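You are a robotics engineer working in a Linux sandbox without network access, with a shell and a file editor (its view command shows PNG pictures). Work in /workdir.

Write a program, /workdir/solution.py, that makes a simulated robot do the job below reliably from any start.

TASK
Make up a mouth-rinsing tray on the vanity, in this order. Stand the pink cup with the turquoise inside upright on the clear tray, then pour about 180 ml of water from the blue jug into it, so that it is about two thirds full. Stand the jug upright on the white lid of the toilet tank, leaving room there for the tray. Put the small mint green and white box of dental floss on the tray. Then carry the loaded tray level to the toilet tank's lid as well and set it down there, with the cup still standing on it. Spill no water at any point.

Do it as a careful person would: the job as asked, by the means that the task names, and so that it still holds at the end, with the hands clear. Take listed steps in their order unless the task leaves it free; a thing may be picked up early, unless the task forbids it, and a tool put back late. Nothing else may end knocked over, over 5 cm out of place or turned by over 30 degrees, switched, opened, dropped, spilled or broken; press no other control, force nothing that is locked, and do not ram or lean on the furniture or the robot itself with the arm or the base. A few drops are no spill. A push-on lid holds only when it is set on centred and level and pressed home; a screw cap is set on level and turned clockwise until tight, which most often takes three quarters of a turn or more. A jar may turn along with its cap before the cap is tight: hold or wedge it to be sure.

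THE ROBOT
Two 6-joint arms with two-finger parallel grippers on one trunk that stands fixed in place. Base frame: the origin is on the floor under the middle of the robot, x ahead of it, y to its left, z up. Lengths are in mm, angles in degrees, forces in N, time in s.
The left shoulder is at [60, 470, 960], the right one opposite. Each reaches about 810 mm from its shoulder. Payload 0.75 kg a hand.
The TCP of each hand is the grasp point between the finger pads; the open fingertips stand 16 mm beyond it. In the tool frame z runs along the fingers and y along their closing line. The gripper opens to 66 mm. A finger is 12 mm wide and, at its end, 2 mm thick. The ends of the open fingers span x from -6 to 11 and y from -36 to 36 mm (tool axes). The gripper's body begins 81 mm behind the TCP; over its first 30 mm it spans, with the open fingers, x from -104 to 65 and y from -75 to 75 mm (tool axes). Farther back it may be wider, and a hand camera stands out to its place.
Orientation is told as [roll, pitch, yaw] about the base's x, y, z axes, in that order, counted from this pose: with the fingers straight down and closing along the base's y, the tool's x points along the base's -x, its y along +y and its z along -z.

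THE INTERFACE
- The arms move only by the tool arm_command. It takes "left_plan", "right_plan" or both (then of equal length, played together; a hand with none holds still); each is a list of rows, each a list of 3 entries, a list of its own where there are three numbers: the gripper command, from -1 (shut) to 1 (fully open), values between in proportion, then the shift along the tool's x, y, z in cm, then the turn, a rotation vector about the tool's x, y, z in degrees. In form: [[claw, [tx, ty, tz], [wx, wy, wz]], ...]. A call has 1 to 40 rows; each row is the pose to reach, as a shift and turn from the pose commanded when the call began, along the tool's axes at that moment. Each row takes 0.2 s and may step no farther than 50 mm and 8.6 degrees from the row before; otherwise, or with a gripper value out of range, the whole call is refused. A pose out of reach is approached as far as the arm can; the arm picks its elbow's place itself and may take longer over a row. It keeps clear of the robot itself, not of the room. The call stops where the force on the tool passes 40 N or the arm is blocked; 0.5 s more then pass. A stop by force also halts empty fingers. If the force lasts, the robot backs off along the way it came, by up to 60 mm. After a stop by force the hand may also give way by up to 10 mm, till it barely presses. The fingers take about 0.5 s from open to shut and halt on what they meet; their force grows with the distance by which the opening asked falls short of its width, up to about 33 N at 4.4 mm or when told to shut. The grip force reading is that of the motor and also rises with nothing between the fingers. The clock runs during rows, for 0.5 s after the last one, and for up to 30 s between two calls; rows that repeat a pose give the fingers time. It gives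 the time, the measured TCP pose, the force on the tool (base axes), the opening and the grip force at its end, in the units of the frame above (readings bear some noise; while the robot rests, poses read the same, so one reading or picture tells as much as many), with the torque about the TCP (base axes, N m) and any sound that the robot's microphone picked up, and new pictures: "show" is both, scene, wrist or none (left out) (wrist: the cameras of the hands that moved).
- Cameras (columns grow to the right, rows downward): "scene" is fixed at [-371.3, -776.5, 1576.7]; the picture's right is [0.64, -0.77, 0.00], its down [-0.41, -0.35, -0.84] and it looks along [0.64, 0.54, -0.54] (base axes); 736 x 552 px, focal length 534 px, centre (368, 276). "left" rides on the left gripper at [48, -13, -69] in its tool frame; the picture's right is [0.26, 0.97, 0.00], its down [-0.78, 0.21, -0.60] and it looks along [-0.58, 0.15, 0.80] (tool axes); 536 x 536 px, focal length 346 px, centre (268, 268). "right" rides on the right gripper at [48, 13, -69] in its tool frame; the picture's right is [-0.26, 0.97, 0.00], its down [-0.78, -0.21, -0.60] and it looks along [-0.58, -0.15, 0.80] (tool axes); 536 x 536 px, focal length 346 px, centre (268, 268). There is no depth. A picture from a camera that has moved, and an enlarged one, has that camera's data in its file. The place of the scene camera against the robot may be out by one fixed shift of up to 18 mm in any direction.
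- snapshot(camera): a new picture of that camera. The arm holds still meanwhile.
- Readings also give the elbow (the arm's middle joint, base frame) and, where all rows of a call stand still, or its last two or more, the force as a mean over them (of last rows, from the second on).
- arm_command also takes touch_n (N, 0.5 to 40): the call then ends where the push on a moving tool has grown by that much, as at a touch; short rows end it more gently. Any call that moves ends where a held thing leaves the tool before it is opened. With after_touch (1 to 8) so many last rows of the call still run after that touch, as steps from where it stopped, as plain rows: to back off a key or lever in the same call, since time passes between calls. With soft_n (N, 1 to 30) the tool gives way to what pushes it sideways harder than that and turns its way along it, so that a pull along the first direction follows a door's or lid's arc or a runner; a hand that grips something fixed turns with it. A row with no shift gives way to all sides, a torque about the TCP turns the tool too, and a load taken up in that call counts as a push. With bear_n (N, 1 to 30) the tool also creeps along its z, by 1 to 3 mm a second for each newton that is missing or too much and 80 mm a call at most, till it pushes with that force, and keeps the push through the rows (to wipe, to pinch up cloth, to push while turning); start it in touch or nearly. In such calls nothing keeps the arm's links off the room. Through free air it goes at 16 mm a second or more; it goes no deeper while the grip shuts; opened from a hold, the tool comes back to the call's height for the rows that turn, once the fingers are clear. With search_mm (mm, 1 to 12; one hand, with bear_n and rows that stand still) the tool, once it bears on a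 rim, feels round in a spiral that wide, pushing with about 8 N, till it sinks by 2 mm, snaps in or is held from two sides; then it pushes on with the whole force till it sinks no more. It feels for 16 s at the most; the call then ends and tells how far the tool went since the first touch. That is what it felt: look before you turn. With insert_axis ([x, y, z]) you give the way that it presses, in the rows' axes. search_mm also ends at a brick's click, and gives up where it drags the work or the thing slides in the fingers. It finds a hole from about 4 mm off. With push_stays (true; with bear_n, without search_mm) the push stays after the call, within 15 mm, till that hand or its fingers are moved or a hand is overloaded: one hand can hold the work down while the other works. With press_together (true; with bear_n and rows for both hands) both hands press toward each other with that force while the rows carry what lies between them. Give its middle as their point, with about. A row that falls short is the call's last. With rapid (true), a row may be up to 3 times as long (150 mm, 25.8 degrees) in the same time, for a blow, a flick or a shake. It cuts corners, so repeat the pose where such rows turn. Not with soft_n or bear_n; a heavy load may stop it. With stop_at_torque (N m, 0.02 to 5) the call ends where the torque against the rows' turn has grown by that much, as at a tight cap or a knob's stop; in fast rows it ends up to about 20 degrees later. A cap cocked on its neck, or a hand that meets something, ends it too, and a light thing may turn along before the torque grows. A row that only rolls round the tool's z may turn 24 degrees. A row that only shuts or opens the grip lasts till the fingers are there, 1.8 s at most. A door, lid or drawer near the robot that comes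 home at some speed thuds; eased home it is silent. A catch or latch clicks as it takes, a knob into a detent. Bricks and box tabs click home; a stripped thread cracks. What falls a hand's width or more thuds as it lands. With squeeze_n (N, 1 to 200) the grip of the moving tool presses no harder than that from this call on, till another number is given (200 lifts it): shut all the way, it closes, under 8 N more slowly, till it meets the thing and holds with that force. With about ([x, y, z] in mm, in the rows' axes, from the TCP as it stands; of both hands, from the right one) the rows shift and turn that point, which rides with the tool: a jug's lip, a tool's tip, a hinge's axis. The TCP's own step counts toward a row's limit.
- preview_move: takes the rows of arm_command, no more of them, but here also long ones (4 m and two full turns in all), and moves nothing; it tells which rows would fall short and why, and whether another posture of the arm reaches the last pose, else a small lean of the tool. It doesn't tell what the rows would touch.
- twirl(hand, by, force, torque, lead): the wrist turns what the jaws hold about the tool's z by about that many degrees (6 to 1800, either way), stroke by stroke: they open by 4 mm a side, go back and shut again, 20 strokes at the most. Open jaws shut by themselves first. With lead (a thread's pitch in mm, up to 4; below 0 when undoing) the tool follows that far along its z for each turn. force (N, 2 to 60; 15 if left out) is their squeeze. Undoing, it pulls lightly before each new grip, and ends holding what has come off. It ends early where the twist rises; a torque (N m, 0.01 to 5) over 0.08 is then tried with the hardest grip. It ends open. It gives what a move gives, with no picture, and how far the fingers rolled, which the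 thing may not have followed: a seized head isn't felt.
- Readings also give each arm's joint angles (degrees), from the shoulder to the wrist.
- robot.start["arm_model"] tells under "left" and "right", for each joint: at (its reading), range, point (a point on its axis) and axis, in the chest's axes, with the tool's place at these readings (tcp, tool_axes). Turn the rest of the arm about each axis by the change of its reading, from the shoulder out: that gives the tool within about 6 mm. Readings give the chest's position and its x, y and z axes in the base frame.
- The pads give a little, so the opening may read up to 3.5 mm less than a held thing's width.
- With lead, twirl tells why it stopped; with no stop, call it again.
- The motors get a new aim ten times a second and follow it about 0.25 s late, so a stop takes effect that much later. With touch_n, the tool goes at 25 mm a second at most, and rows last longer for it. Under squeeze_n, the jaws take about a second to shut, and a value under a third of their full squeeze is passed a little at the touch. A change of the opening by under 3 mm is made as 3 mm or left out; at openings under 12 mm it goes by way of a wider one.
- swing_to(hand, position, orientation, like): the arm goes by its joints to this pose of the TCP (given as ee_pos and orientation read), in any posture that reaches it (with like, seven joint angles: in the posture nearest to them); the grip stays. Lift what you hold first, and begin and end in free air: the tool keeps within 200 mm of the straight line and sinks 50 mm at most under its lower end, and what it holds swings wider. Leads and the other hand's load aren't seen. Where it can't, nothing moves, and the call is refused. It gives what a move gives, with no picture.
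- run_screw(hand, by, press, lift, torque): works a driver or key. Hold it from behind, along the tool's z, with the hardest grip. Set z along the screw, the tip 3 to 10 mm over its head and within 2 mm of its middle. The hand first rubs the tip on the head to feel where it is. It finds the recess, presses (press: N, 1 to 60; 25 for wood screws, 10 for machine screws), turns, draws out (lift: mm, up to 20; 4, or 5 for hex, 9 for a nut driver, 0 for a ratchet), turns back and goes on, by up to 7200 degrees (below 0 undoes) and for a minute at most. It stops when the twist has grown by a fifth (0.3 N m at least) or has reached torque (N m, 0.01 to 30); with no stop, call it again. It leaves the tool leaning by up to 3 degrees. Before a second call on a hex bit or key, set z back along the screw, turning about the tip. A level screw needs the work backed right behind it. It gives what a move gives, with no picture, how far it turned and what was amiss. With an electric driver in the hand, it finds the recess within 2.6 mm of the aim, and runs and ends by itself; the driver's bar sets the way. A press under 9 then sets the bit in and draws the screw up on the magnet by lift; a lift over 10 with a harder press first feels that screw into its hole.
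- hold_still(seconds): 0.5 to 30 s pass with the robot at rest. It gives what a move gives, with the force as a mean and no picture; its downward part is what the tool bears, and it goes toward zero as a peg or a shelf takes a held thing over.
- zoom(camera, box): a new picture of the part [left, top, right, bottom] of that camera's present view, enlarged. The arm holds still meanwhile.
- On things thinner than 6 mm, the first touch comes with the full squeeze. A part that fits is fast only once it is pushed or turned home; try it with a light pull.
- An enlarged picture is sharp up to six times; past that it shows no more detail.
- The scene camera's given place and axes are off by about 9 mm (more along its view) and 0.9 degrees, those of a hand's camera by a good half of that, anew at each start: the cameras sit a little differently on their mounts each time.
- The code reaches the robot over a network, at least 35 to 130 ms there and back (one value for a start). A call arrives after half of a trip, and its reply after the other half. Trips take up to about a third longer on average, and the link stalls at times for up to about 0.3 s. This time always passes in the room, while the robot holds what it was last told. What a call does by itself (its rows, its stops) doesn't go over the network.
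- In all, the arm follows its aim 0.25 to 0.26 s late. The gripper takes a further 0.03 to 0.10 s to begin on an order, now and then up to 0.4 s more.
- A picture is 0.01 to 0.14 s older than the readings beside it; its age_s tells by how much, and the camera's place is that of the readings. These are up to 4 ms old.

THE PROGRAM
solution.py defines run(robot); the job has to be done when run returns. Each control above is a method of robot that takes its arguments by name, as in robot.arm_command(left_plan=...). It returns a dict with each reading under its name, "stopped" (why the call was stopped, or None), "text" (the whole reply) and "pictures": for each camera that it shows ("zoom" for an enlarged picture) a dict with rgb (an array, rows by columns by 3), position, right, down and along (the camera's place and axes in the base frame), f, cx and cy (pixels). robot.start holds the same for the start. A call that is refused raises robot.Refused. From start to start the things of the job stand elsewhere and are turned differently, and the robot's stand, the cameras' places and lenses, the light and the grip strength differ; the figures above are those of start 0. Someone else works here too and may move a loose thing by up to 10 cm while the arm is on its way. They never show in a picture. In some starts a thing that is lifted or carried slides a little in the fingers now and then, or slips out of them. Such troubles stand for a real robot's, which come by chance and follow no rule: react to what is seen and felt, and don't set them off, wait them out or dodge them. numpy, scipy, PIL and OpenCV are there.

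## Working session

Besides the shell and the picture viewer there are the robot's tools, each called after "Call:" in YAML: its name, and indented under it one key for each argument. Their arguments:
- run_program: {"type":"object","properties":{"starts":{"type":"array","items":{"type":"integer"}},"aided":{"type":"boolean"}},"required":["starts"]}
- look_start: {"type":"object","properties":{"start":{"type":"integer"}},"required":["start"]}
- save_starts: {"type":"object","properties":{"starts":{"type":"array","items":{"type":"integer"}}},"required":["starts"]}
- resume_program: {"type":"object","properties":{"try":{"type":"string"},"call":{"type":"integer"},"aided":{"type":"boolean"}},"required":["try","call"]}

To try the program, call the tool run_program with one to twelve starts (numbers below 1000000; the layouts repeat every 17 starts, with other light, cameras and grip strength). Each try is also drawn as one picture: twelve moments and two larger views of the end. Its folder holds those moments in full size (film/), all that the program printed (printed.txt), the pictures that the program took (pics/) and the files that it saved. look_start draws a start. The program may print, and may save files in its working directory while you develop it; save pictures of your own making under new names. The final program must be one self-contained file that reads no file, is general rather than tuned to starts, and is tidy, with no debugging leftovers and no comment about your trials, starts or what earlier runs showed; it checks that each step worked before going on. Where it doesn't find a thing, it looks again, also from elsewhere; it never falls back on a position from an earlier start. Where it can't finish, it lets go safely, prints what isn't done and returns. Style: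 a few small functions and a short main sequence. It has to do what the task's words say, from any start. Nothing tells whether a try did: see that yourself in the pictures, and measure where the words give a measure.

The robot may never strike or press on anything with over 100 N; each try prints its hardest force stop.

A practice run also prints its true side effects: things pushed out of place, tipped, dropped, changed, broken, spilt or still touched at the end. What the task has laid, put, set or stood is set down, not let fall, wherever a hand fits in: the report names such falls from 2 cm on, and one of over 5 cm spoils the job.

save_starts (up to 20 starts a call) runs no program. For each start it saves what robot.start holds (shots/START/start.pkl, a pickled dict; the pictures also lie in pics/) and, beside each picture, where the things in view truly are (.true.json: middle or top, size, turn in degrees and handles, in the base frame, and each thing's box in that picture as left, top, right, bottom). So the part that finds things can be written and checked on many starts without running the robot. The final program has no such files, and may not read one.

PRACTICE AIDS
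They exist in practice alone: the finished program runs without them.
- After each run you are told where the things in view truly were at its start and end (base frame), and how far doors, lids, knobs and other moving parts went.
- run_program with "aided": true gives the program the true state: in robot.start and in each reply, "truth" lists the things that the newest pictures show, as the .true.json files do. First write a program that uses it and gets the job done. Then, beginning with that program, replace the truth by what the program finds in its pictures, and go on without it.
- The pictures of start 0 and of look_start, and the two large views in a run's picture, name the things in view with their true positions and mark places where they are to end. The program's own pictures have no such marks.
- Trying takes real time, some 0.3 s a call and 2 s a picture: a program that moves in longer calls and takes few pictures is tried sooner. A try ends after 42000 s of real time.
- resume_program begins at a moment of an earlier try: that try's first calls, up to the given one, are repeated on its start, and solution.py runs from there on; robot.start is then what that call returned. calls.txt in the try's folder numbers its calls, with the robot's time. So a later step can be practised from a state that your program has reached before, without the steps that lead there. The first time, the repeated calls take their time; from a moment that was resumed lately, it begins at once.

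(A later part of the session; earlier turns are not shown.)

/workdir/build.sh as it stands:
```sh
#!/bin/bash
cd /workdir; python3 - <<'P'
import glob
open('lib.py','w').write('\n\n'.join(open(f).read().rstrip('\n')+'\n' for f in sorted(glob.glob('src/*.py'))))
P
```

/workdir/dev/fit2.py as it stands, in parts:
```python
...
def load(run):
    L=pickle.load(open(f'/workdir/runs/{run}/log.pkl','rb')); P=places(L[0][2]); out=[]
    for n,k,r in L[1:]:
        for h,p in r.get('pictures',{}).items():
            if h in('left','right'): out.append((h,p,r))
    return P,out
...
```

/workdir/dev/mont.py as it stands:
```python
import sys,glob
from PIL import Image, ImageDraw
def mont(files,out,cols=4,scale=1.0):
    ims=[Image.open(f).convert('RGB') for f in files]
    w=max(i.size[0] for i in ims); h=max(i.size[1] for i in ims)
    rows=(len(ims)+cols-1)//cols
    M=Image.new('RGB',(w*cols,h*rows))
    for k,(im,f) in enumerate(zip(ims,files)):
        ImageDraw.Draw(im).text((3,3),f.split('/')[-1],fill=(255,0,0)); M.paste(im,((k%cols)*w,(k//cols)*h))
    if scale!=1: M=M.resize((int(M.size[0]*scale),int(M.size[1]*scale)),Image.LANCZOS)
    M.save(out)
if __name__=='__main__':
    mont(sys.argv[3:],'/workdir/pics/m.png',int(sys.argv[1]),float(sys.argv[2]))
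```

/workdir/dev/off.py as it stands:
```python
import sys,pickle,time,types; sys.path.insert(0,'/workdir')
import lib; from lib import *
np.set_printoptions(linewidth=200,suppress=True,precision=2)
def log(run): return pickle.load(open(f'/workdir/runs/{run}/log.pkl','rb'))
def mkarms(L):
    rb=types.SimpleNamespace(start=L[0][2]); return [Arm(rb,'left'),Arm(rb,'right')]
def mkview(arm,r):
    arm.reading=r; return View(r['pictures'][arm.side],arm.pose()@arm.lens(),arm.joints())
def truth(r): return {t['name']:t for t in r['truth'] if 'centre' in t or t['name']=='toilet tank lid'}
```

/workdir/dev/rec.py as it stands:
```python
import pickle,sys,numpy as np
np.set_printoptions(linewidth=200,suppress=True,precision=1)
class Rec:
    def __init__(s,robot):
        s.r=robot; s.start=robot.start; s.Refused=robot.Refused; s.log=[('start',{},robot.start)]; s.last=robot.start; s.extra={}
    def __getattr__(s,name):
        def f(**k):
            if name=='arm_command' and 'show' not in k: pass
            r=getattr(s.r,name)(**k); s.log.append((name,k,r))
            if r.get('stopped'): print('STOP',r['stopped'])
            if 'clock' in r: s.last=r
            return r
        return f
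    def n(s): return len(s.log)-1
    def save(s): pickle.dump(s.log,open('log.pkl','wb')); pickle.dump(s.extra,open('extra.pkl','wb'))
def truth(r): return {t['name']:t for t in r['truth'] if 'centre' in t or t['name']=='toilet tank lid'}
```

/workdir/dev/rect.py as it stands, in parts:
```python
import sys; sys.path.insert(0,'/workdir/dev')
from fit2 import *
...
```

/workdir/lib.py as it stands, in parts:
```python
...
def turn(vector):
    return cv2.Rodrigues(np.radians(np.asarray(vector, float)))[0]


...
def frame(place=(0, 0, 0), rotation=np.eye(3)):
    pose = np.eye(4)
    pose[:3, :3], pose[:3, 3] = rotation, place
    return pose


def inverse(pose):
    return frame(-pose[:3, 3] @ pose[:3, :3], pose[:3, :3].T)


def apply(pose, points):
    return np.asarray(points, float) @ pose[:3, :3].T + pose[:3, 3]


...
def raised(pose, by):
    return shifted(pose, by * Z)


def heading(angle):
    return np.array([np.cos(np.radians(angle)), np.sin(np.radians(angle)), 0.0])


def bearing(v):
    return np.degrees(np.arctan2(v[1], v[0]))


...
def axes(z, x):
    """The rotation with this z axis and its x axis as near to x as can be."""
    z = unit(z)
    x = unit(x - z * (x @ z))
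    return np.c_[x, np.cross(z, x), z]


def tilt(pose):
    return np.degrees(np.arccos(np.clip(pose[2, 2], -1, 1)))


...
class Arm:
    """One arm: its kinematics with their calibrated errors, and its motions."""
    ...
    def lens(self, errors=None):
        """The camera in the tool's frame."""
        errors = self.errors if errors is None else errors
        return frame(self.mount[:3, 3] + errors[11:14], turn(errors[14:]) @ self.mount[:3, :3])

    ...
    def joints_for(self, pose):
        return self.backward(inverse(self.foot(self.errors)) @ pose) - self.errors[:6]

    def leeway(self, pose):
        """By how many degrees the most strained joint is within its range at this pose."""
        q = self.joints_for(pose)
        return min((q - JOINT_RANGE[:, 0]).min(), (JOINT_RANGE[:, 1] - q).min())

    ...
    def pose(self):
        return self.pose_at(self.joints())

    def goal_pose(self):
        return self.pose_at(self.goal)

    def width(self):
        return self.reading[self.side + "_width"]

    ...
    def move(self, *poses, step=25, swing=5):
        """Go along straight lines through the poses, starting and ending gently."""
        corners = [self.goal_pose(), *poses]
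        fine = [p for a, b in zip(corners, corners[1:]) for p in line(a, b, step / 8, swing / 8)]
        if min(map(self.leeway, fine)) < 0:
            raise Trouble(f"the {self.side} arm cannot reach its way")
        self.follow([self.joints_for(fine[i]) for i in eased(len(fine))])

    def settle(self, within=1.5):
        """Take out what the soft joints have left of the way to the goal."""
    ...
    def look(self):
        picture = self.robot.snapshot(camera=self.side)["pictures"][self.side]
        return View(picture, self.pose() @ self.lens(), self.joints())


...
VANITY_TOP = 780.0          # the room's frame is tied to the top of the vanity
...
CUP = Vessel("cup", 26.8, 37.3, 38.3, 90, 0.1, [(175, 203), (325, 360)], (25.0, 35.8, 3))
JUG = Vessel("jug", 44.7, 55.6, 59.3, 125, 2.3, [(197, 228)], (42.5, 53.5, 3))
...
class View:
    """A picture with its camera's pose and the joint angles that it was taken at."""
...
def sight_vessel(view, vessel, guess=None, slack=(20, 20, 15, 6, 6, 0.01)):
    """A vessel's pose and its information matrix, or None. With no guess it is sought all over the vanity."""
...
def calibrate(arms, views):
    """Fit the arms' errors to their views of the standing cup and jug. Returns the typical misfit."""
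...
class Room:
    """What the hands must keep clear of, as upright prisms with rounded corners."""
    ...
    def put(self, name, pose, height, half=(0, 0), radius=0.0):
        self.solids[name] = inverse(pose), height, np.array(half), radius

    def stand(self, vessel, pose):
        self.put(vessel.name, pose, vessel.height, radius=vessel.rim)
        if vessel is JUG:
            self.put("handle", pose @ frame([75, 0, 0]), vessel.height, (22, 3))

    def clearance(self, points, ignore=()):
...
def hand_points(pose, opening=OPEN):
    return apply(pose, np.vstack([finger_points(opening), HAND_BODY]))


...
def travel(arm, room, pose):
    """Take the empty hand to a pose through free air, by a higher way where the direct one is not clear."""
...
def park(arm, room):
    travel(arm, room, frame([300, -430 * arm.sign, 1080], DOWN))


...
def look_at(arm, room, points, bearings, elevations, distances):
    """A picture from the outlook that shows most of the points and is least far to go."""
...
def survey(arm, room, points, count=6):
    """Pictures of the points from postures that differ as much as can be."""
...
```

View /workdir/pics/m.png

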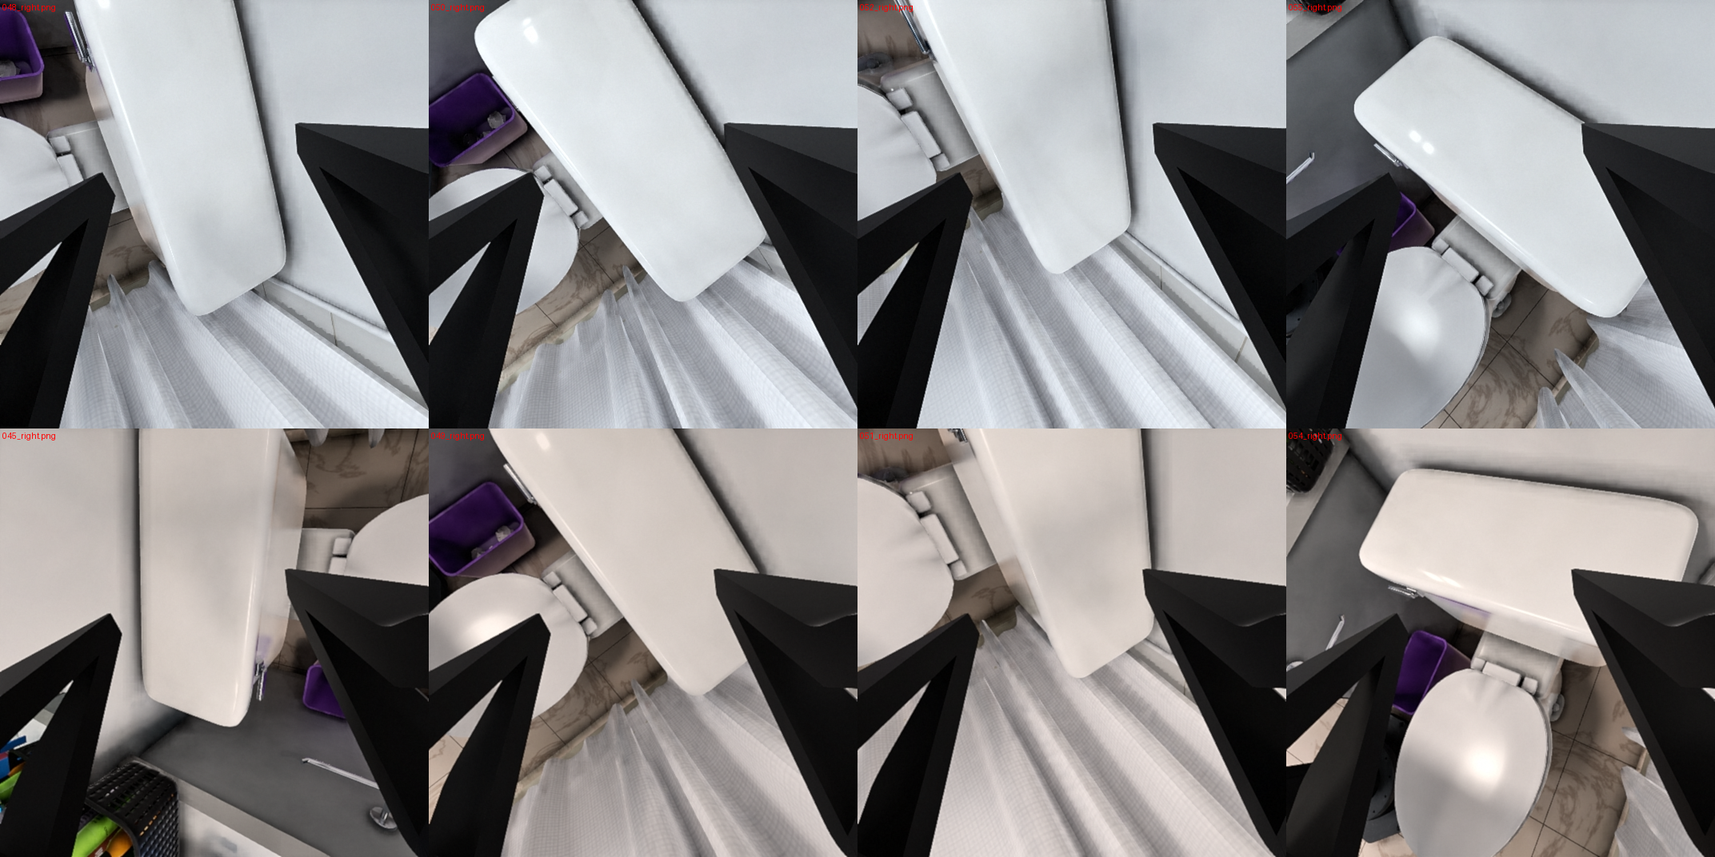

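View /workdir/start0/pics/000_scene.png

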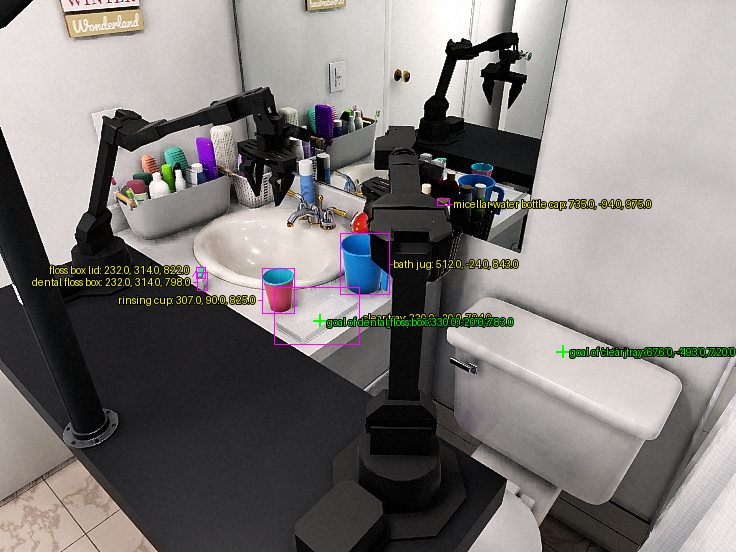

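```bash
cd /workdir; python3 - <<'P'
import json,pickle,os,numpy as np
LAY={}
for i in range(17):
    T={}
    for c in ['scene','left','right']:
        for t in json.load(open(f'shots/{i}/pics/000_{c}.true.json'))['things']:
            T[(t['name'],'top' in t)]=t
    row={}
    for k,n in [(('rinsing cup',False),'cup'),(('clear tray',False),'tray'),(('bath jug',False),'jug'),(('dental floss box',False),'floss'),(('toilet tank lid',True),'tank')]:
        t=T.get(k)
        if t: row[n]=[*t.get('centre',t.get('top'))[:2],t['yaw']]
    LAY[i]=row
    print(i,' '.join(f"{n}={[round(x) for x in v]}" for n,v in row.items()))
pickle.dump(LAY,open('dev/layouts.pkl','wb'))
print(json.dumps(json.load(open('shots/0/pics/000_scene.true.json')))[:3000])
P
```

```text
0 cup=[307, 90, 170] tray=[330, -20, 0] jug=[512, -24, -99] floss=[232, 314, 46] tank=[676, -493, -90]
1 cup=[313, 99, -13] tray=[330, -20, 0] jug=[500, -20, 180] floss=[252, 318, 123] tank=[676, -493, -90]
2 cup=[271, 169, 48] tray=[290, -47, -168] jug=[519, -13, 77] floss=[263, 295, 135] tank=[676, -493, -90]
3 cup=[271, 178, -5] tray=[296, -46, -179] jug=[500, -20, 180] floss=[353, 105, -122] tank=[676, -493, -90]
4 cup=[268, 137, -96] tray=[330, 30, 0] jug=[518, 27, 86] floss=[312, 218, -98] tank=[676, -443, -90]
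5 cup=[301, 124, -164] tray=[330, -20, 0] jug=[500, -20, 180] floss=[234, 279, 107] tank=[676, -493, -90]
6 cup=[260, 90, -90] tray=[330, -20, 0] jug=[500, -20, 180] floss=[228, 254, 58] tank=[676, -493, -90]
7 cup=[260, 140, -90] tray=[330, 30, 0] jug=[500, 30, 180] floss=[300, 210, 177] tank=[676, -443, -90]
8 cup=[330, 97, -98] tray=[330, -20, 0] jug=[517, -41, 93] floss=[296, 201, 142] tank=[676, -493, -90]
9 cup=[312, 106, 44] tray=[330, -20, 0] jug=[500, -20, 180] floss=[233, 206, -14] tank=[676, -493, -90]
10 cup=[293, 114, -97] tray=[333, -51, -1] jug=[518, -23, 97] floss=[253, 254, -13] tank=[676, -493, -90]
11 cup=[262, 183, 6] tray=[330, 30, 0] jug=[500, 30, 180] floss=[371, 142, 50] tank=[676, -443, -90]
12 cup=[310, 140, -90] tray=[333, 20, -180] jug=[550, 30, 180] floss=[300, 325, -62] tank=[726, -443, -90]
13 cup=[302, 116, -174] tray=[380, -20, 0] jug=[550, -20, 180] floss=[280, 311, 17] tank=[726, -493, -90]
14 cup=[260, 140, -90] tray=[330, 30, 0] jug=[516, 70, 94] floss=[275, 263, -180] tank=[676, -443, -90]
15 cup=[359, 142, -86] tray=[380, 30, 0] jug=[567, 46, -94] floss=[293, 311, 27] tank=[726, -443, -90]
16 cup=[267, 216, 76] tray=[330, 30, 0] jug=[500, 30, 180] floss=[349, 117, -148] tank=[676, -443, -90]
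{"time_s": 0.0, "things": [{"name": "rinsing cup", "centre": [307.0, 90.0, 825.0], "size": [76.0, 76.0, 90.0], "yaw": 170.0, "tilt": 0, "foot_top_z": [780.0, 870.0], "box": [262, 268, 294, 313]}, {"name": "clear tray", "top": [330.0, -20.0, 783.0], "size": [170.0, 80.0], "yaw": 0.0}, {"name": "bath jug", "centre": [512.0, -24.0, 843.0], "size": [151.0, 109.0, 125.0], "yaw": -99.0, "tilt": 0, "foot_top_z": [780.0, 905.0], "box": [340, 233, 389, 294]}, {"name": "toilet tank lid", "top": [676.0, -493.0, 720.0], "size": [460.0, 180.0], "yaw": -90.0}, {"name": "dental floss box", "centre": [232.0, 314.0, 798.0], "size": [42.0, 18.0, 36.0], "yaw": 46.0, "tilt": 0, "foot_top_z": [780.0, 816.0], "box": [197, 272, 207, 290]}, {"name": "clear tray", "centre": [330.0, -20.0, 794.0], "size": [200.0, 105.0, 28.0], "yaw": 0.0, "tilt": 0, "foot_top_z": [780.0, 808.0], "box": [274, 287, 359, 344]}, {"name": "floss box lid", "centre": [232.0, 314.0, 822.0], "handles": [[238.0, 308.0, 822.0]], "moves": "turns", "axis": [-0.7, -0.72, 0.0], "pivot": [226.0, 320.0, 816.0], "now": -0.0, "shut_open": [0.0, 140.0], "box": [196, 267, 205, 278]}, {"name": "argan oil bottle cap", "centre": [666.0, -108.0, 941.0], "size": [19.0, 18.0, 50.0], "yaw": -90.0, "tilt": 0, "foot_top_z": [916.0, 966.0]}, {"name": "aloe gel bottle cap", "centre": [702.0, -119.0, 967.0], "size": [34.0, 31.0, 30.0], "yaw": -90.0, "tilt": 0, "foot_top_z": [952.0, 982.0]}, {"name": "tea tree oil bottle cap", "centre": [670.0, -64.0, 924.0], "size": [21.0, 20.0, 20.0], "yaw": -90.0, "tilt": 0, "foot_top_z": [914.0, 934.0]}, {"name": "argan oil bottle", "centre": [666.0, -108.0, 872.0], "size": [28.0, 28.0, 177.0], "yaw": -90.0, "tilt": 0, "foot_top_z": [784.0, 961.0]}, {"name": "nail remover bottle cap", "centre": [656.0, -19.0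, 906.0], "size": [26.0, 24.0, 20.0], "yaw": -90.0, "tilt": 0, "foot_top_z": [896.0, 916.0]}, {"name": "serum bottle cap", "centre": [687.0, -21.0, 947.0], "size": [19.0, 18.0, 30.0], "yaw": -90.0, "tilt": 0, "foot_top_z": [932.0, 962.0]}, {"name": "aloe gel bottle", "centre": [702.0, -119.0, 880.0], "size": [33.0, 33.0, 193.0], "yaw": -90.0, "tilt": 0, "foot_top_z": [784.0, 977.0]}, {"name": "micellar water bottle cap", "centre": [735.0, -94.0, 975.0], "size": [35.0, 32.0, 14.0], "yaw": -90.0, "tilt": 0, "foot_top_z": [968.0, 982.0], "box": [437, 198, 449, 205]}, {"name": "tea tree oil bottle", "centre": [670.0, -64.0, 856.0], "size": [28.0, 28.0, 145.0], "yaw": -90.0, "tilt": 0, "foot_top_z": [784.0, 929.0]}]}
```

```bash
cd /workdir; head -20 runs/005_start2/calls.txt | cut -c1-250; tail -3 runs/005_start2/calls.txt | cut -c1-250; cat runs/005_start2/printed.txt; python3 - <<'P'
import sys; sys.path.insert(0,'dev')
from off import *
L=log('005_start2')
print(len(L))
for n,k,r in L[:8]: print(n,{a:(len(b) if isinstance(b,list) else b) for a,b in k.items()}, list(r.keys()))
print(L[3][2]['text'])
print(L[4][2]['text'])
P
```

```text
1 2.7 s arm_command
2 6.7 s arm_command
3 6.7 s snapshot
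4 13.3 s arm_command
5 13.3 s snapshot
6 22.0 s arm_command
7 23.0 s arm_command
8 23.0 s snapshot
9 27.2 s arm_command
10 27.3 s snapshot
11 34.3 s arm_command
12 34.4 s snapshot
13 38.0 s arm_command
14 38.1 s snapshot
15 46.8 s arm_command
16 47.5 s arm_command
17 55.6 s arm_command
18 55.7 s snapshot
19 59.3 s arm_command
20 59.4 s snapshot
39 121.2 s snapshot
40 125.8 s arm_command
41 126.0 s snapshot
[array([260., 175., 780.]), array([500., -30., 780.])]
[[80.0, 28.0, 59.0, -28.0, 93.0, 116.0], [9.0, 17.0, 95.0, 58.0, 78.0, 109.0], [31.0, 52.0, 27.0, 32.0, 119.0, -12.0], [47.0, -17.0, 117.0, 1.0, 55.0, -40.0], [92.0, 40.0, 60.0, -59.0, 102.0, -113.0], [94.0, -10.0, 136.0, -76.0, 63.0, -57.0]]
[[75.0, -1.0, 114.0, -54.0, 40.0, -51.0], [56.0, 25.0, 56.0, -3.0, 83.0, -81.0], [95.0, 32.0, 76.0, -65.0, 76.0, -119.0], [44.0, -4.0, 125.0, 77.0, 29.0, 27.0], [25.0, 29.0, 78.0, 63.0, 72.0, 101.0], [77.0, 29.0, 72.0, -30.0, 60.0, 113.0]]
misfit 1.972158672104558
[ 0.3  0.2 -0.  -0.6 -0.8  0.  -1.8  1.4  0.   0.1 -0.1 -7.4  2.3  6.3 -0.  -0.4 -0.1]
[-0.6 -0.1  0.2  2.5 -0.3  1.4  1.8 -1.4 -0.1 -0.  -0.1 -5.1  2.6 -1.1 -0.4 -0.2 -0.1]
tray score 0.18721499
tray score 0.12479401
[328.5  11.  780. ] -79.6
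tray score 0.25752407
tray score 0.2276139
31 [289.8 -46.7 780. ] 12.0
tray score 0.23685789
tray score 0.26898396
33 [289.1 -44.6 780. ] 10.799999999999997
42
start {} ['stopped', 'text', 'clock', 'left_ee_pos', 'left_orientation', 'left_ft_force', 'left_torque', 'left_width', 'left_grip_force', 'left_joint angles', 'left_elbow', 'right_ee_pos', 'right_orientation', 'right_ft_force', 'right_torque', 'right_width', 'right_grip_force', 'right_joint angles', 'right_elbow', 'chest position', 'chest axes', 'truth', 'pictures', 'arm_model']
arm_command {'right_plan': 9} ['stopped', 'text', 'clock', 'left_ee_pos', 'left_orientation', 'left_ft_force', 'left_torque', 'left_width', 'left_grip_force', 'left_joint angles', 'left_elbow', 'right_ee_pos', 'right_orientation', 'right_ft_force', 'right_torque', 'right_width', 'right_grip_force', 'right_joint angles', 'right_elbow', "right joints allow a turn about the tool's z of", 'chest position', 'chest axes', 'truth', 'pictures']
arm_command {'left_plan': 14} ['stopped', 'text', 'clock', 'left_ee_pos', 'left_orientation', 'left_ft_force', 'left_torque', 'left_width', 'left_grip_force', 'left_joint angles', 'left_elbow', 'right_ee_pos', 'right_orientation', 'right_ft_force', 'right_torque', 'right_width', 'right_grip_force', 'right_joint angles', 'right_elbow', "left joints allow a turn about the tool's z of", 'chest position', 'chest axes', 'truth', 'pictures']
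snapshot {'camera': 'left'} ['stopped', 'text', 'taken', 'truth', 'pictures']
arm_command {'left_plan': 29} ['stopped', 'text', 'clock', 'left_ee_pos', 'left_orientation', 'left_ft_force', 'left_torque', 'left_width', 'left_grip_force', 'left_joint angles', 'left_elbow', 'right_ee_pos', 'right_orientation', 'right_ft_force', 'right_torque', 'right_width', 'right_grip_force', 'right_joint angles', 'right_elbow', "left joints allow a turn about the tool's z of", 'chest position', 'chest axes', 'truth', 'pictures']
snapshot {'camera': 'left'} ['stopped', 'text', 'taken', 'truth', 'pictures']
arm_command {'left_plan': 40} ['stopped', 'text', 'clock', 'left_ee_pos', 'left_orientation', 'left_ft_force', 'left_torque', 'left_width', 'left_grip_force', 'left_joint angles', 'left_elbow', 'right_ee_pos', 'right_orientation', 'right_ft_force', 'right_torque', 'right_width', 'right_grip_force', 'right_joint angles', 'right_elbow', "left joints allow a turn about the tool's z of", 'chest position', 'chest axes', 'truth', 'pictures']
arm_command {'left_plan': 2} ['stopped', 'text', 'clock', 'left_ee_pos', 'left_orientation', 'left_ft_force', 'left_torque', 'left_width', 'left_grip_force', 'left_joint angles', 'left_elbow', 'right_ee_pos', 'right_orientation', 'right_ft_force', 'right_torque', 'right_width', 'right_grip_force', 'right_joint angles', 'right_elbow', "left joints allow a turn about the tool's z of", 'chest position', 'chest axes', 'truth', 'pictures']
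taken
clock: 13.3
left_ee_pos: [453.5, 240.2, 1005.7]
left_orientation: [41.9, 41.2, 135.3]
left_ft_force: [10.2, -3.2, -3.1]
left_torque: [0.17, -0.15, 0.09]
left_width: 65.9
left_grip_force: 0.1
left_joint angles: [9.0, 17.0, 0.0, 94.9, 58.1, 77.5, 109.1]
left_elbow: [203.1, 447.1, 1230.1]
right_ee_pos: [298.7, -430.1, 1080.6]
right_orientation: [-0.1, -0.2, -0.1]
right_ft_force: [6.9, 1.1, 3.5]
right_torque: [0.03, 0.17, 0.01]
right_width: 65.9
right_grip_force: 0.0
right_joint angles: [9.6, -22.1, 0.0, 108.3, -0.1, 93.7, 9.6]
right_elbow: [3.1, -480.0, 1260.0]
left joints allow a turn about the tool's z of: [280.0, -60.0]
chest position: [-0.1, -0.0, 959.9]
chest axes: [[1.0, 0.0, 0.0], [0.0, 1.0, 0.0], [0.0, 0.0, 1.0]]
```

```bash
cd /workdir; python3 dev/mont.py 4 0.8 runs/005_start2/pics/0{04,07,11,14,17,19}_left.png runs/005_start15/pics/0{22,24,27,31,34,37}_right.png
```

```text
(no output)
```

View /workdir/pics/m.png

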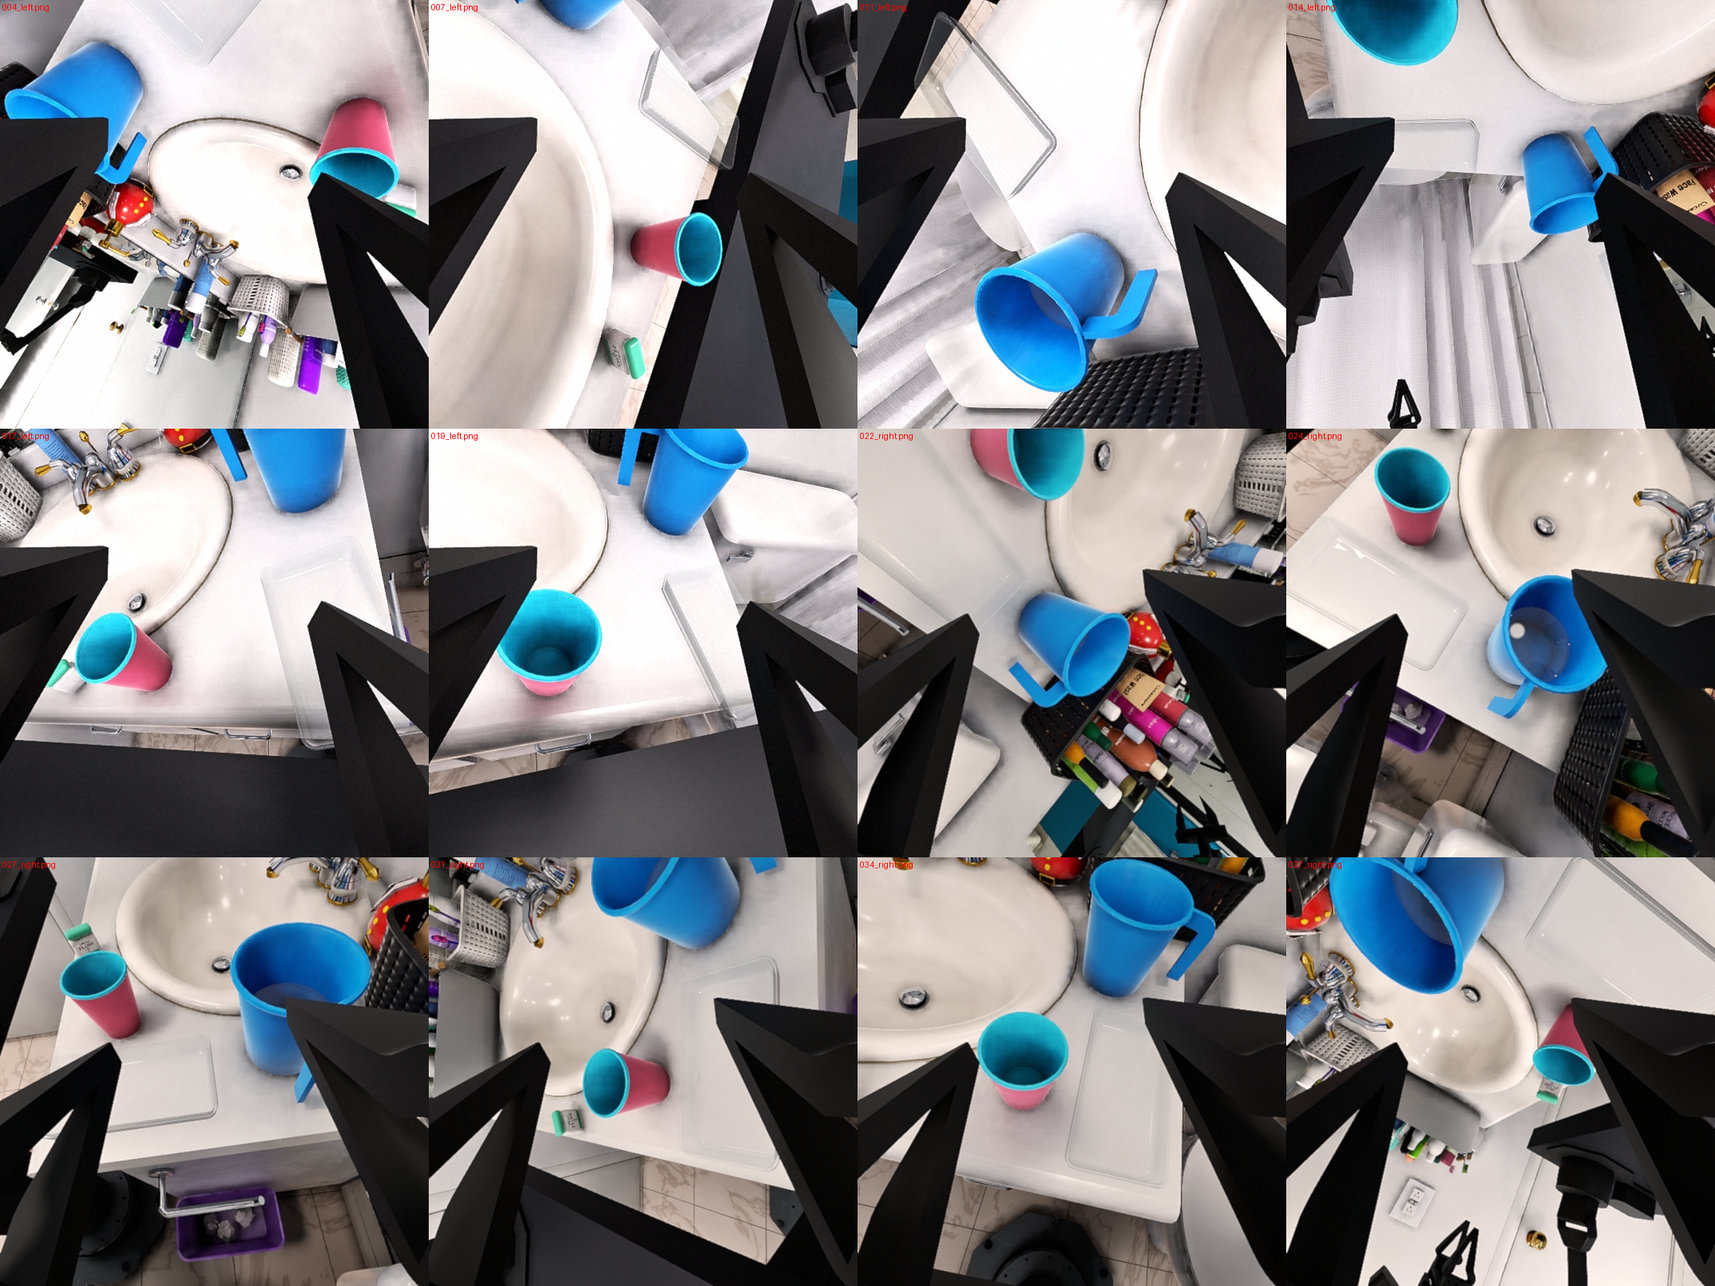

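```bash
cd /workdir; mkdir -p dev/state; cat > src/f_grip.py <<'P'
# ---------------------------------------------------------------- gripping

def wall_grips(place, flare, pitches, aside=0.0):
    """Ways to pinch, at place, a wall that faces +x and leans out by flare. The hand is pitched along the wall."""
    out, up = turn(flare * Y) @ X, turn(flare * Y) @ Z
    for pitch, flip in itertools.product(pitches, (1, -1)):
        down = -turn(pitch * out) @ up
        yield frame(place + aside * down[1] * Y, axes(down, flip * np.cross(out, down)))


def rim_grips(vessel, depth, pitches, aside=0.0):
    place = np.array([vessel.top - 1 - (depth - 4) * np.tan(np.radians(vessel.flare)), 0, vessel.height - depth])
    return [frame(rotation=turn(around * Z)) @ grip for around in range(0, 360, 10)
            for grip in wall_grips(place, vessel.flare, pitches, aside)]


def backed(pose, by):
    return pose @ frame([0, 0, -by])
P
./build.sh
cat > dev/drv.py <<'P'
import sys,os,pickle,time
sys.path[:0]=['/workdir','/workdir/dev']
from lib import *
from rec import *
def start_no(): return int(os.getcwd().split('start')[-1].split('_')[0])
def calibrated(rb):
    left,right=arms=[Arm(rb,'left'),Arm(rb,'right')]; room=Room()
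    f=f'/workdir/dev/state/err{start_no()}.pkl'
    if os.path.exists(f):
        left.errors,right.errors=pickle.load(open(f,'rb'))
    else:
        v=View(rb.start['pictures']['left'],left.pose()@left.lens())
        places = np.array([[x, y, VANITY_TOP] for x in range(150, 720, 5) for y in range(-220, 520, 5)])
        T=truth(rb.start); P=[tpose(T[n])[:3,3] for n in('rinsing cup','bath jug')]
        for k,p in zip((CUP,JUG),P): room.put(k.name,frame(p),k.height,radius=k.rim+50)
        pts=np.vstack([np.vstack(k.parts)[::9]+p for k,p in zip((CUP,JUG),P)])
        views={}
        for a,o in((left,right),(right,left)):
            park(o,room); views[a.side]=survey(a,room,pts)
        print('misfit',calibrate(arms,views))
        pickle.dump([a.errors for a in arms],open(f,'wb'))
    rb.extra['errors']=[a.errors for a in arms]
    return left,right,room
def tpose(t):
    c=np.array([*t['centre'][:2],t['foot_top_z'][0]])
    if t['name']=='bath jug': c=c-21*heading(t['yaw'])
    return frame(c,turn(t['yaw']*Z))
def show(p): return f"{p[:3,3].round(1)} tilt {tilt(p):.1f} to {bearing(p[:,2]):.0f} yaw {bearing(p[:,0]):.0f}"
def tshow(r,name):
    for t in r.get('truth',[]):
        if t['name']==name and 'centre' in t: return {k:v for k,v in t.items() if k not in('box','name','size')}
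P
python3 - <<'P'
import pickle
for s in (2,15): pickle.dump(pickle.load(open(f'/workdir/runs/005_start{s}/extra.pkl','rb'))['errors'],open(f'/workdir/dev/state/err{s}.pkl','wb'))
P
cat > solution.py <<'P'
import sys
sys.path[:0]=['/workdir','/workdir/dev']
from drv import *
def run(robot):
    rb=Rec(robot)
    try: body(rb)
    finally: rb.save()
def body(rb):
    left,right,room=calibrated(rb)
    T=truth(rb.start); jug=tpose(T['bath jug']); cup=tpose(T['rinsing cup'])
    room.stand(JUG,jug); room.stand(CUP,cup)
    pts=apply(jug,np.vstack(JUG.parts)[::9])
    v=look_at(right,room,pts,range(180,300,30),[60,75],[230]); park(right,room)
    s=sight_vessel(v,JUG,jug,(20,20,1,.1,.1,.01))[0]; print('seen',show(s),'true',show(jug)); jug[:3,3]=s[:3,3]
    v=look_at(left,room,pts+30*Z,range(120,200,20),[20,30,40],[260,300])
    for pitch in (35,45,60):
        G=[jug@g for g in rim_grips(JUG,18,[pitch,-pitch],aside=10)]
        G=[g for g in G if room.clearance(hand_points(g,30),ignore=['jug'])>8 and g[2,0]>0 or 0]+[g for g in G if room.clearance(hand_points(g,30),ignore=['jug'])>8 and g[2,0]<=0]
        g=max(G,key=lambda g:min(right.leeway(p) for p in(g,backed(g,60),raised(g,50))))
        print('pitch',pitch,'lee',right.leeway(g),'around',bearing(g[:3,3]-jug[:3,3]),'x up',g[2,0],right.joints_for(g))
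        if right.leeway(g)<1: continue
        travel(right,room,backed(g,70)); right.settle(); right.look()
        right.grip(30); right.move(g,step=12); right.settle(); print('at',right.pose()[:3,3]-g[:3,3])
        print('width',right.grip(0),right.pose()[:3,3]-g[:3,3])
        def rep(tag,exp):
            v=left.look(); s=sight_vessel(v,JUG,exp)
            print(tag,rb.n(),'w',right.width(),'lag',right.pose()[:3,3]-right.goal_pose()[:3,3],'seen',s and show(s[0]),'| exp',show(exp),tshow(rb.log[-1][2],'bath jug'))
        grip=inverse(jug)@g
        rep('shut',jug)
        right.move(raised(g,30),step=8); rep('lift',right.pose()@inverse(grip))
        right.settle(); print('sag',right.sag); rb.hold_still(seconds=5); rep('settled',right.pose()@inverse(grip)); right.look()
        for d in (10,4,0,-4,-8,-12,-16):
            right.move(raised(g,d),step=6); print(d,right.pose()[:3,3]-right.goal_pose()[:3,3],right.reading['right_ft_force'])
        rep('down',jug)
        right.grip(30); right.sag[:]=0; rep('open',jug)
        right.move(backed(g,70),step=12); right.grip(66)
        v=left.look(); jug[:2,3]=sight_vessel(v,JUG,jug,(20,20,1,.1,.1,.01))[0][:2,3]; room.stand(JUG,jug)
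P
```

```text
(no output)
```

Call:
run_program:
  starts: [2,15]
  aided: true

```text
start 2: the program crashed; ended at 69 s after 42 calls; force stops 0; side effects: none; picture: runs/006_start2/film.png
truly, at the start (base frame, mm): rinsing cup middle [271.0, 169.0, 825.0], turned 48.0 degrees; clear tray top [290.0, -47.0, 783.0], turned -168.0 degrees; bath jug middle [519.0, -13.0, 843.0], turned 77.0 degrees; toilet tank lid top [676.0, -493.0, 720.0], turned -90.0 degrees; dental floss box middle [263.0, 295.0, 798.0], turned 135.0 degrees; clear tray middle [290.0, -47.0, 794.0], turned -168.0 degrees; floss box lid middle [263.0, 295.0, 822.0], turned to -0.0 degrees (shut 0.0, open 140.0); nail remover bottle cap middle [656.0, -19.0, 906.0], turned -90.0 degrees; serum bottle cap middle [687.0, -21.0, 947.0], turned -90.0 degrees
truly, at the end (base frame, mm): rinsing cup middle [271.0, 169.0, 825.0], turned 48.0 degrees; clear tray top [290.0, -47.0, 783.0], turned -168.0 degrees; bath jug middle [508.0, -15.0, 843.0], turned 83.0 degrees; toilet tank lid top [676.0, -493.0, 720.0], turned -90.0 degrees; dental floss box middle [263.0, 295.0, 798.0], turned 135.0 degrees; clear tray middle [290.0, -47.0, 794.0], turned -168.0 degrees; argan oil bottle cap middle [666.0, -108.0, 941.0], turned -90.0 degrees; nail remover bottle cap middle [656.0, -19.0, 906.0], turned -90.0 degrees; tea tree oil bottle cap middle [670.0, -64.0, 924.0], turned -90.0 degrees; argan oil bottle middle [666.0, -108.0, 872.0], turned -90.0 degrees; nail remover bottle middle [656.0, -19.0, 847.0], turned -90.0 degrees; tea tree oil bottle middle [670.0, -64.0, 856.0], turned -90.0 degrees; serum bottle cap middle [687.0, -21.0, 947.0], turned -90.0 degrees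; aloe gel bottle cap middle [702.0, -119.0, 967.0], turned -90.0 degrees; aloe gel bottle middle [702.0, -119.0, 880.0], turned -90.0 degrees; serum bottle middle [687.0, -21.0, 870.0], turned -90.0 degrees
truly, parts that move: floss box lid turns from 0 (shut) to 140 (open) degrees: -0 at the start, -0 to -0 on the way, -0 at the end
92075 around 170.86231408085573 x up 0.5712632524841436 [ 42.1  37.3  74.5  28.9  43.9 113.2]
at [-0.9 -0.  -0.3]
width 6.5 [-1.6 -0.1 -1.2]
shut 19 w 6.5 lag [-1.6 -0.1 -1.2] seen [509.9 -24.7 781.8] tilt 0.9 to -157 yaw 77 | exp [515.4 -29.8 781.2] tilt 0.0 to 0 yaw 77 {'centre': [514.0, -11.0, 844.0], 'yaw': 79.0, 'tilt': 1, 'foot_top_z': [779.0, 908.0]}
lift 21 w 6.1 lag [ -4.7  -2.1 -24.8] seen [503.7 -28.8 787.4] tilt 1.1 to 52 yaw 77 | exp [506.6 -35.6 784.7] tilt 3.0 to 43 yaw 77 {'centre': [509.0, -14.0, 848.0], 'yaw': 79.0, 'tilt': 1, 'foot_top_z': [784.0, 913.0]}
sag [-0.  -2.6 -0.4  1.  -0.3 -0.7]
settled 26 w 5.0 lag [-0.6  0.3 -0.6] seen [510.2 -14.1 814.3] tilt 4.5 to -75 yaw 77 | exp [514.2 -29.4 810.2] tilt 0.3 to 4 yaw 77 {'centre': [515.0, -4.0, 877.0], 'yaw': 82.0, 'tilt': 4, 'foot_top_z': [808.0, 946.0]}
10 [ 3.1  1.5 18.3] [4.7, 4.1, 2.0]
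4 [ 3.5  1.7 19.8] [3.1, 3.6, 2.8]
0 [ 3.1  1.3 19.6] [2.1, 2.6, 0.9]
-4 [ 3.9  1.5 19.7] [2.5, 2.2, 2.3]
-8 [ 4.   1.7 19.4] [2.9, 3.2, 3.3]
-12 [ 4.3  1.9 19.9] [2.5, 2.7, 3.3]
-16 [ 4.5  1.7 20.3] [3.3, 2.7, 2.3]
down 35 w 5.0 lag [ 4.5  1.7 20.3] seen [516.5 -11.5 787.8] tilt 5.2 to -98 yaw 77 | exp [515.4 -29.8 781.2] tilt 0.0 to 0 yaw 77 {'centre': [520.0, -3.0, 850.0], 'yaw': 81.0, 'tilt': 5, 'foot_top_z': [780.0, 919.0]}
open 37 w 30.2 lag [ 4.8  2.8 20.7] seen [516.2 -13.3 782.7] tilt 0.4 to -15 yaw 77 | exp [515.4 -29.8 781.2] tilt 0.0 to 0 yaw 77 {'centre': [520.0, 1.0, 843.0], 'yaw': 82.0, 'tilt': 0, 'foot_top_z': [780.0, 905.0]}
pitch 45 lee 33.97489771250435 around -85.44839883962621 x up 0.7042550810560055 [ 52.   36.   81.6 -55.1  42.9 -90.8]
Traceback (most recent call last):
  File "solution.py", line 6, in run
    try: body(rb)
         ~~~~^^^^
  File "solution.py", line 22, in body
    travel(right,room,backed(g,70)); right.settle(); right.look()
    ~~~~~~^^^^^^^^^^^^^^^^^^^^^^^^^
  File "/workdir/lib.py", line 609, in travel
    return arm.follow(path)
           ~~~~~~~~~~^^^^^^
  File "/workdir/lib.py", line 194, in follow
    self.send(aims[1:])
    ~~~~~~~~~^^^^^^^^^^
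  File "/workdir/lib.py", line 185, in send
    raise Trouble(f"the {self.side} arm was stopped: {self.reading['stopped'] or 'out of reach'}")
lib.Trouble: the right arm was stopped: out of reach

start 15: the program crashed; ended at 46 s after 26 calls; force stops 1, the hardest at 40 N; side effects: bath jug is still touched; picture: runs/006_start15/film.png
truly, at the start (base frame, mm): rinsing cup middle [359.0, 142.0, 825.0], turned -86.0 degrees; clear tray top [380.0, 30.0, 783.0], turned 0.0 degrees; bath jug middle [567.0, 46.0, 843.0], turned -94.0 degrees; toilet tank lid top [726.0, -443.0, 720.0], turned -90.0 degrees; dental floss box middle [293.0, 311.0, 798.0], turned 27.0 degrees; clear tray middle [380.0, 30.0, 794.0], turned 0.0 degrees; floss box lid middle [293.0, 311.0, 822.0], turned to -0.0 degrees (shut 0.0, open 140.0)
truly, at the end (base frame, mm): rinsing cup middle [359.0, 142.0, 825.0], turned -86.0 degrees; clear tray top [380.0, 30.0, 783.0], turned 0.0 degrees; bath jug middle [561.0, 50.0, 850.0], turned -92.0 degrees; toilet tank lid top [726.0, -443.0, 720.0], turned -90.0 degrees; dental floss box middle [293.0, 311.0, 798.0], turned 27.0 degrees; clear tray middle [380.0, 30.0, 794.0], turned 0.0 degrees; nail remover bottle cap middle [706.0, 31.0, 906.0], turned -90.0 degrees; face wash tube middle [713.0, 92.0, 869.0], turned -98.0 degrees; nail remover bottle middle [706.0, 31.0, 847.0], turned -90.0 degrees; tea tree oil bottle cap middle [720.0, -14.0, 924.0], turned -90.0 degrees; serum bottle middle [737.0, 28.0, 870.0], turned -90.0 degrees; tea tree oil bottle middle [720.0, -14.0, 856.0], turned -90.0 degrees; serum bottle cap middle [737.0, 28.0, 947.0], turned -90.0 degrees; argan oil bottle cap middle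 [716.0, -58.0, 941.0], turned -90.0 degrees; argan oil bottle middle [716.0, -58.0, 872.0], turned -90.0 degrees; toiletry basket middle [749.0, 21.0, 839.0], turned -88.0 degrees
truly, parts that move: floss box lid turns from 0 (shut) to 140 (open) degrees: -0 at the start, -0 to -0 on the way, -0 at the end; body mist can button slides from 0 (shut) to 3 (open) mm: -0 at the start, -0 to -0 on the way, -0 at the end
seen [573.5  65.3 779.9] tilt 0.1 to 47 yaw -94 true [568.5  66.9 780. ] tilt 0.0 to 0 yaw -94
pitch 35 lee -6.521227551884399 around 89.8623140808558 x up 0.5712632524841437 [  56.8   70.6   13.5  -32.2   78.7 -129.3]
pitch 45 lee 7.0159224134399665 around 158.4483988396262 x up 0.7042550810560055 [ 46.   63.   30.2  22.5  49.  137.2]
at [0.1 1.1 0.8]
width 9.6 [0.8 0.8 2.1]
shut 21 w 9.6 lag [0.8 0.8 2.1] seen [566.6  69.8 781.4] tilt 2.6 to -134 yaw -94 | exp [573.5  65.3 779.9] tilt 0.0 to 0 yaw -94 {'centre': [561.0, 46.0, 844.0], 'yaw': -96.0, 'tilt': 2, 'foot_top_z': [778.0, 909.0]}
lift 23 w 7.2 lag [ -2.   -2.2 -20.8] seen [561.4  74.5 786. ] tilt 4.8 to -79 yaw -95 | exp [568.2  60.3 788.2] tilt 2.1 to 37 yaw -94 {'centre': [560.0, 48.0, 846.0], 'yaw': -92.0, 'tilt': 5, 'foot_top_z': [777.0, 915.0]}
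STOP stopped in row 1 (right hand): the force on the tool passed its limit at 40 N (the readings are from after the stop); the commanded pose is now the measured one
Traceback (most recent call last):
  File "solution.py", line 6, in run
    try: body(rb)
         ~~~~^^^^
  File "solution.py", line 31, in body
    right.settle(); print('sag',right.sag); rb.hold_still(seconds=5); rep('settled',right.pose()@inverse(grip)); right.look()
    ~~~~~~~~~~~~^^
  File "/workdir/lib.py", line 212, in settle
    self.follow([self.goal])
    ~~~~~~~~~~~^^^^^^^^^^^^^
  File "/workdir/lib.py", line 194, in follow
    self.send(aims[1:])
    ~~~~~~~~~^^^^^^^^^^
  File "/workdir/lib.py", line 185, in send
    raise Trouble(f"the {self.side} arm was stopped: {self.reading['stopped'] or 'out of reach'}")
lib.Trouble: the right arm was stopped: stopped in row 1 (right hand): the force on the tool passed its limit at 40 N (the readings are from after the stop); the commanded pose is now the measured one
```

```bash
cd /workdir; ls runs/006_start2/pics/*.png runs/006_start15/pics/*.png | xargs -n1 basename | tr '\n' ' '; python3 - <<'P'
import sys; sys.path.insert(0,'dev')
from off import *
for run,first in (('006_start2',39),('006_start15',16)):
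    L=log(run)
    for i,(n,k,r) in enumerate(L):
        if i>=first and 'clock' in r: print(i,n,r['right_joint angles'],r['right_ft_force'],r['right_torque'],r['right_width'],r['right_grip_force'],r['text'].split('clock')[0][:400])
P
python3 dev/mont.py 4 0.8 $(ls runs/006_start2/pics/*.png | grep -v 000_ | head -8) $(ls runs/006_start15/pics/*.png | grep -v 000_ | tail -4)
```

```text
000_left.png 000_right.png 000_scene.png 003_right.png 007_left.png 015_right.png 026_left.png 029_left.png 000_left.png 000_right.png 000_scene.png 003_right.png 007_left.png 015_right.png 024_left.png 026_left.png 032_left.png 033_right.png 042_left.png 045_left.png 049_left.png 39 arm_command [39.2, 28.8, 0.0, 80.4, 27.2, 48.7, 113.1] [16.5, 12.8, -1.4] [-0.09, 0.28, 0.13] 65.9 0.0 
41 arm_command [50.6, 25.3, 0.0, 79.9, -23.4, 54.9, -22.5] [14.7, 17.9, 0.9] [-0.17, 0.23, -0.19] 65.9 0.1 
42 arm_command [50.7, 25.3, 0.0, 80.0, -23.7, 54.8, -22.6] [14.3, 16.3, 1.4] [-0.2, 0.21, -0.19] 65.9 0.1 
16 arm_command [46.0, 63.1, 0.0, 30.1, 22.8, 48.4, 136.6] [0.3, -0.9, 5.2] [-0.21, 0.04, 0.06] 30.0 0.1 
17 arm_command [46.1, 63.4, 0.0, 29.1, 22.1, 49.5, 138.0] [-25.0, -24.0, 1.9] [0.14, -0.19, -0.08] 30.0 0.1 
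18 arm_command [46.1, 63.5, 0.0, 29.0, 22.0, 49.7, 137.7] [-23.0, -24.2, 2.1] [0.09, -0.17, -0.13] 30.0 0.3 
19 arm_command [46.1, 63.3, 0.0, 29.7, 22.3, 48.7, 137.2] [15.7, 15.3, 3.5] [-0.38, 0.14, 0.11] 30.0 0.5 
20 arm_command [46.1, 63.1, 0.0, 29.7, 22.3, 48.7, 137.1] [8.4, 7.5, 2.0] [-0.4, -0.05, 0.02] 9.6 32.3 
22 arm_command [46.0, 63.9, 0.0, 26.0, 20.6, 53.6, 140.6] [-16.4, -16.8, -8.4] [0.37, -0.03, -0.12] 7.2 32.8 
24 arm_command [46.1, 64.6, 0.0, 21.9, 20.1, 55.4, 140.6] [15.5, 15.2, -5.1] [-0.18, 0.32, 0.09] 7.0 33.2 
25 arm_command [46.1, 63.7, 0.0, 25.4, 20.8, 53.8, 139.8] [26.8, 26.9, -6.6] [-0.26, 0.37, 0.09] 7.0 32.9 
26 arm_command [46.0, 63.6, 0.0, 25.9, 20.8, 53.6, 140.3] [8.1, 7.7, 1.5] [-0.23, 0.26, 0.1] 7.0 32.7 
```

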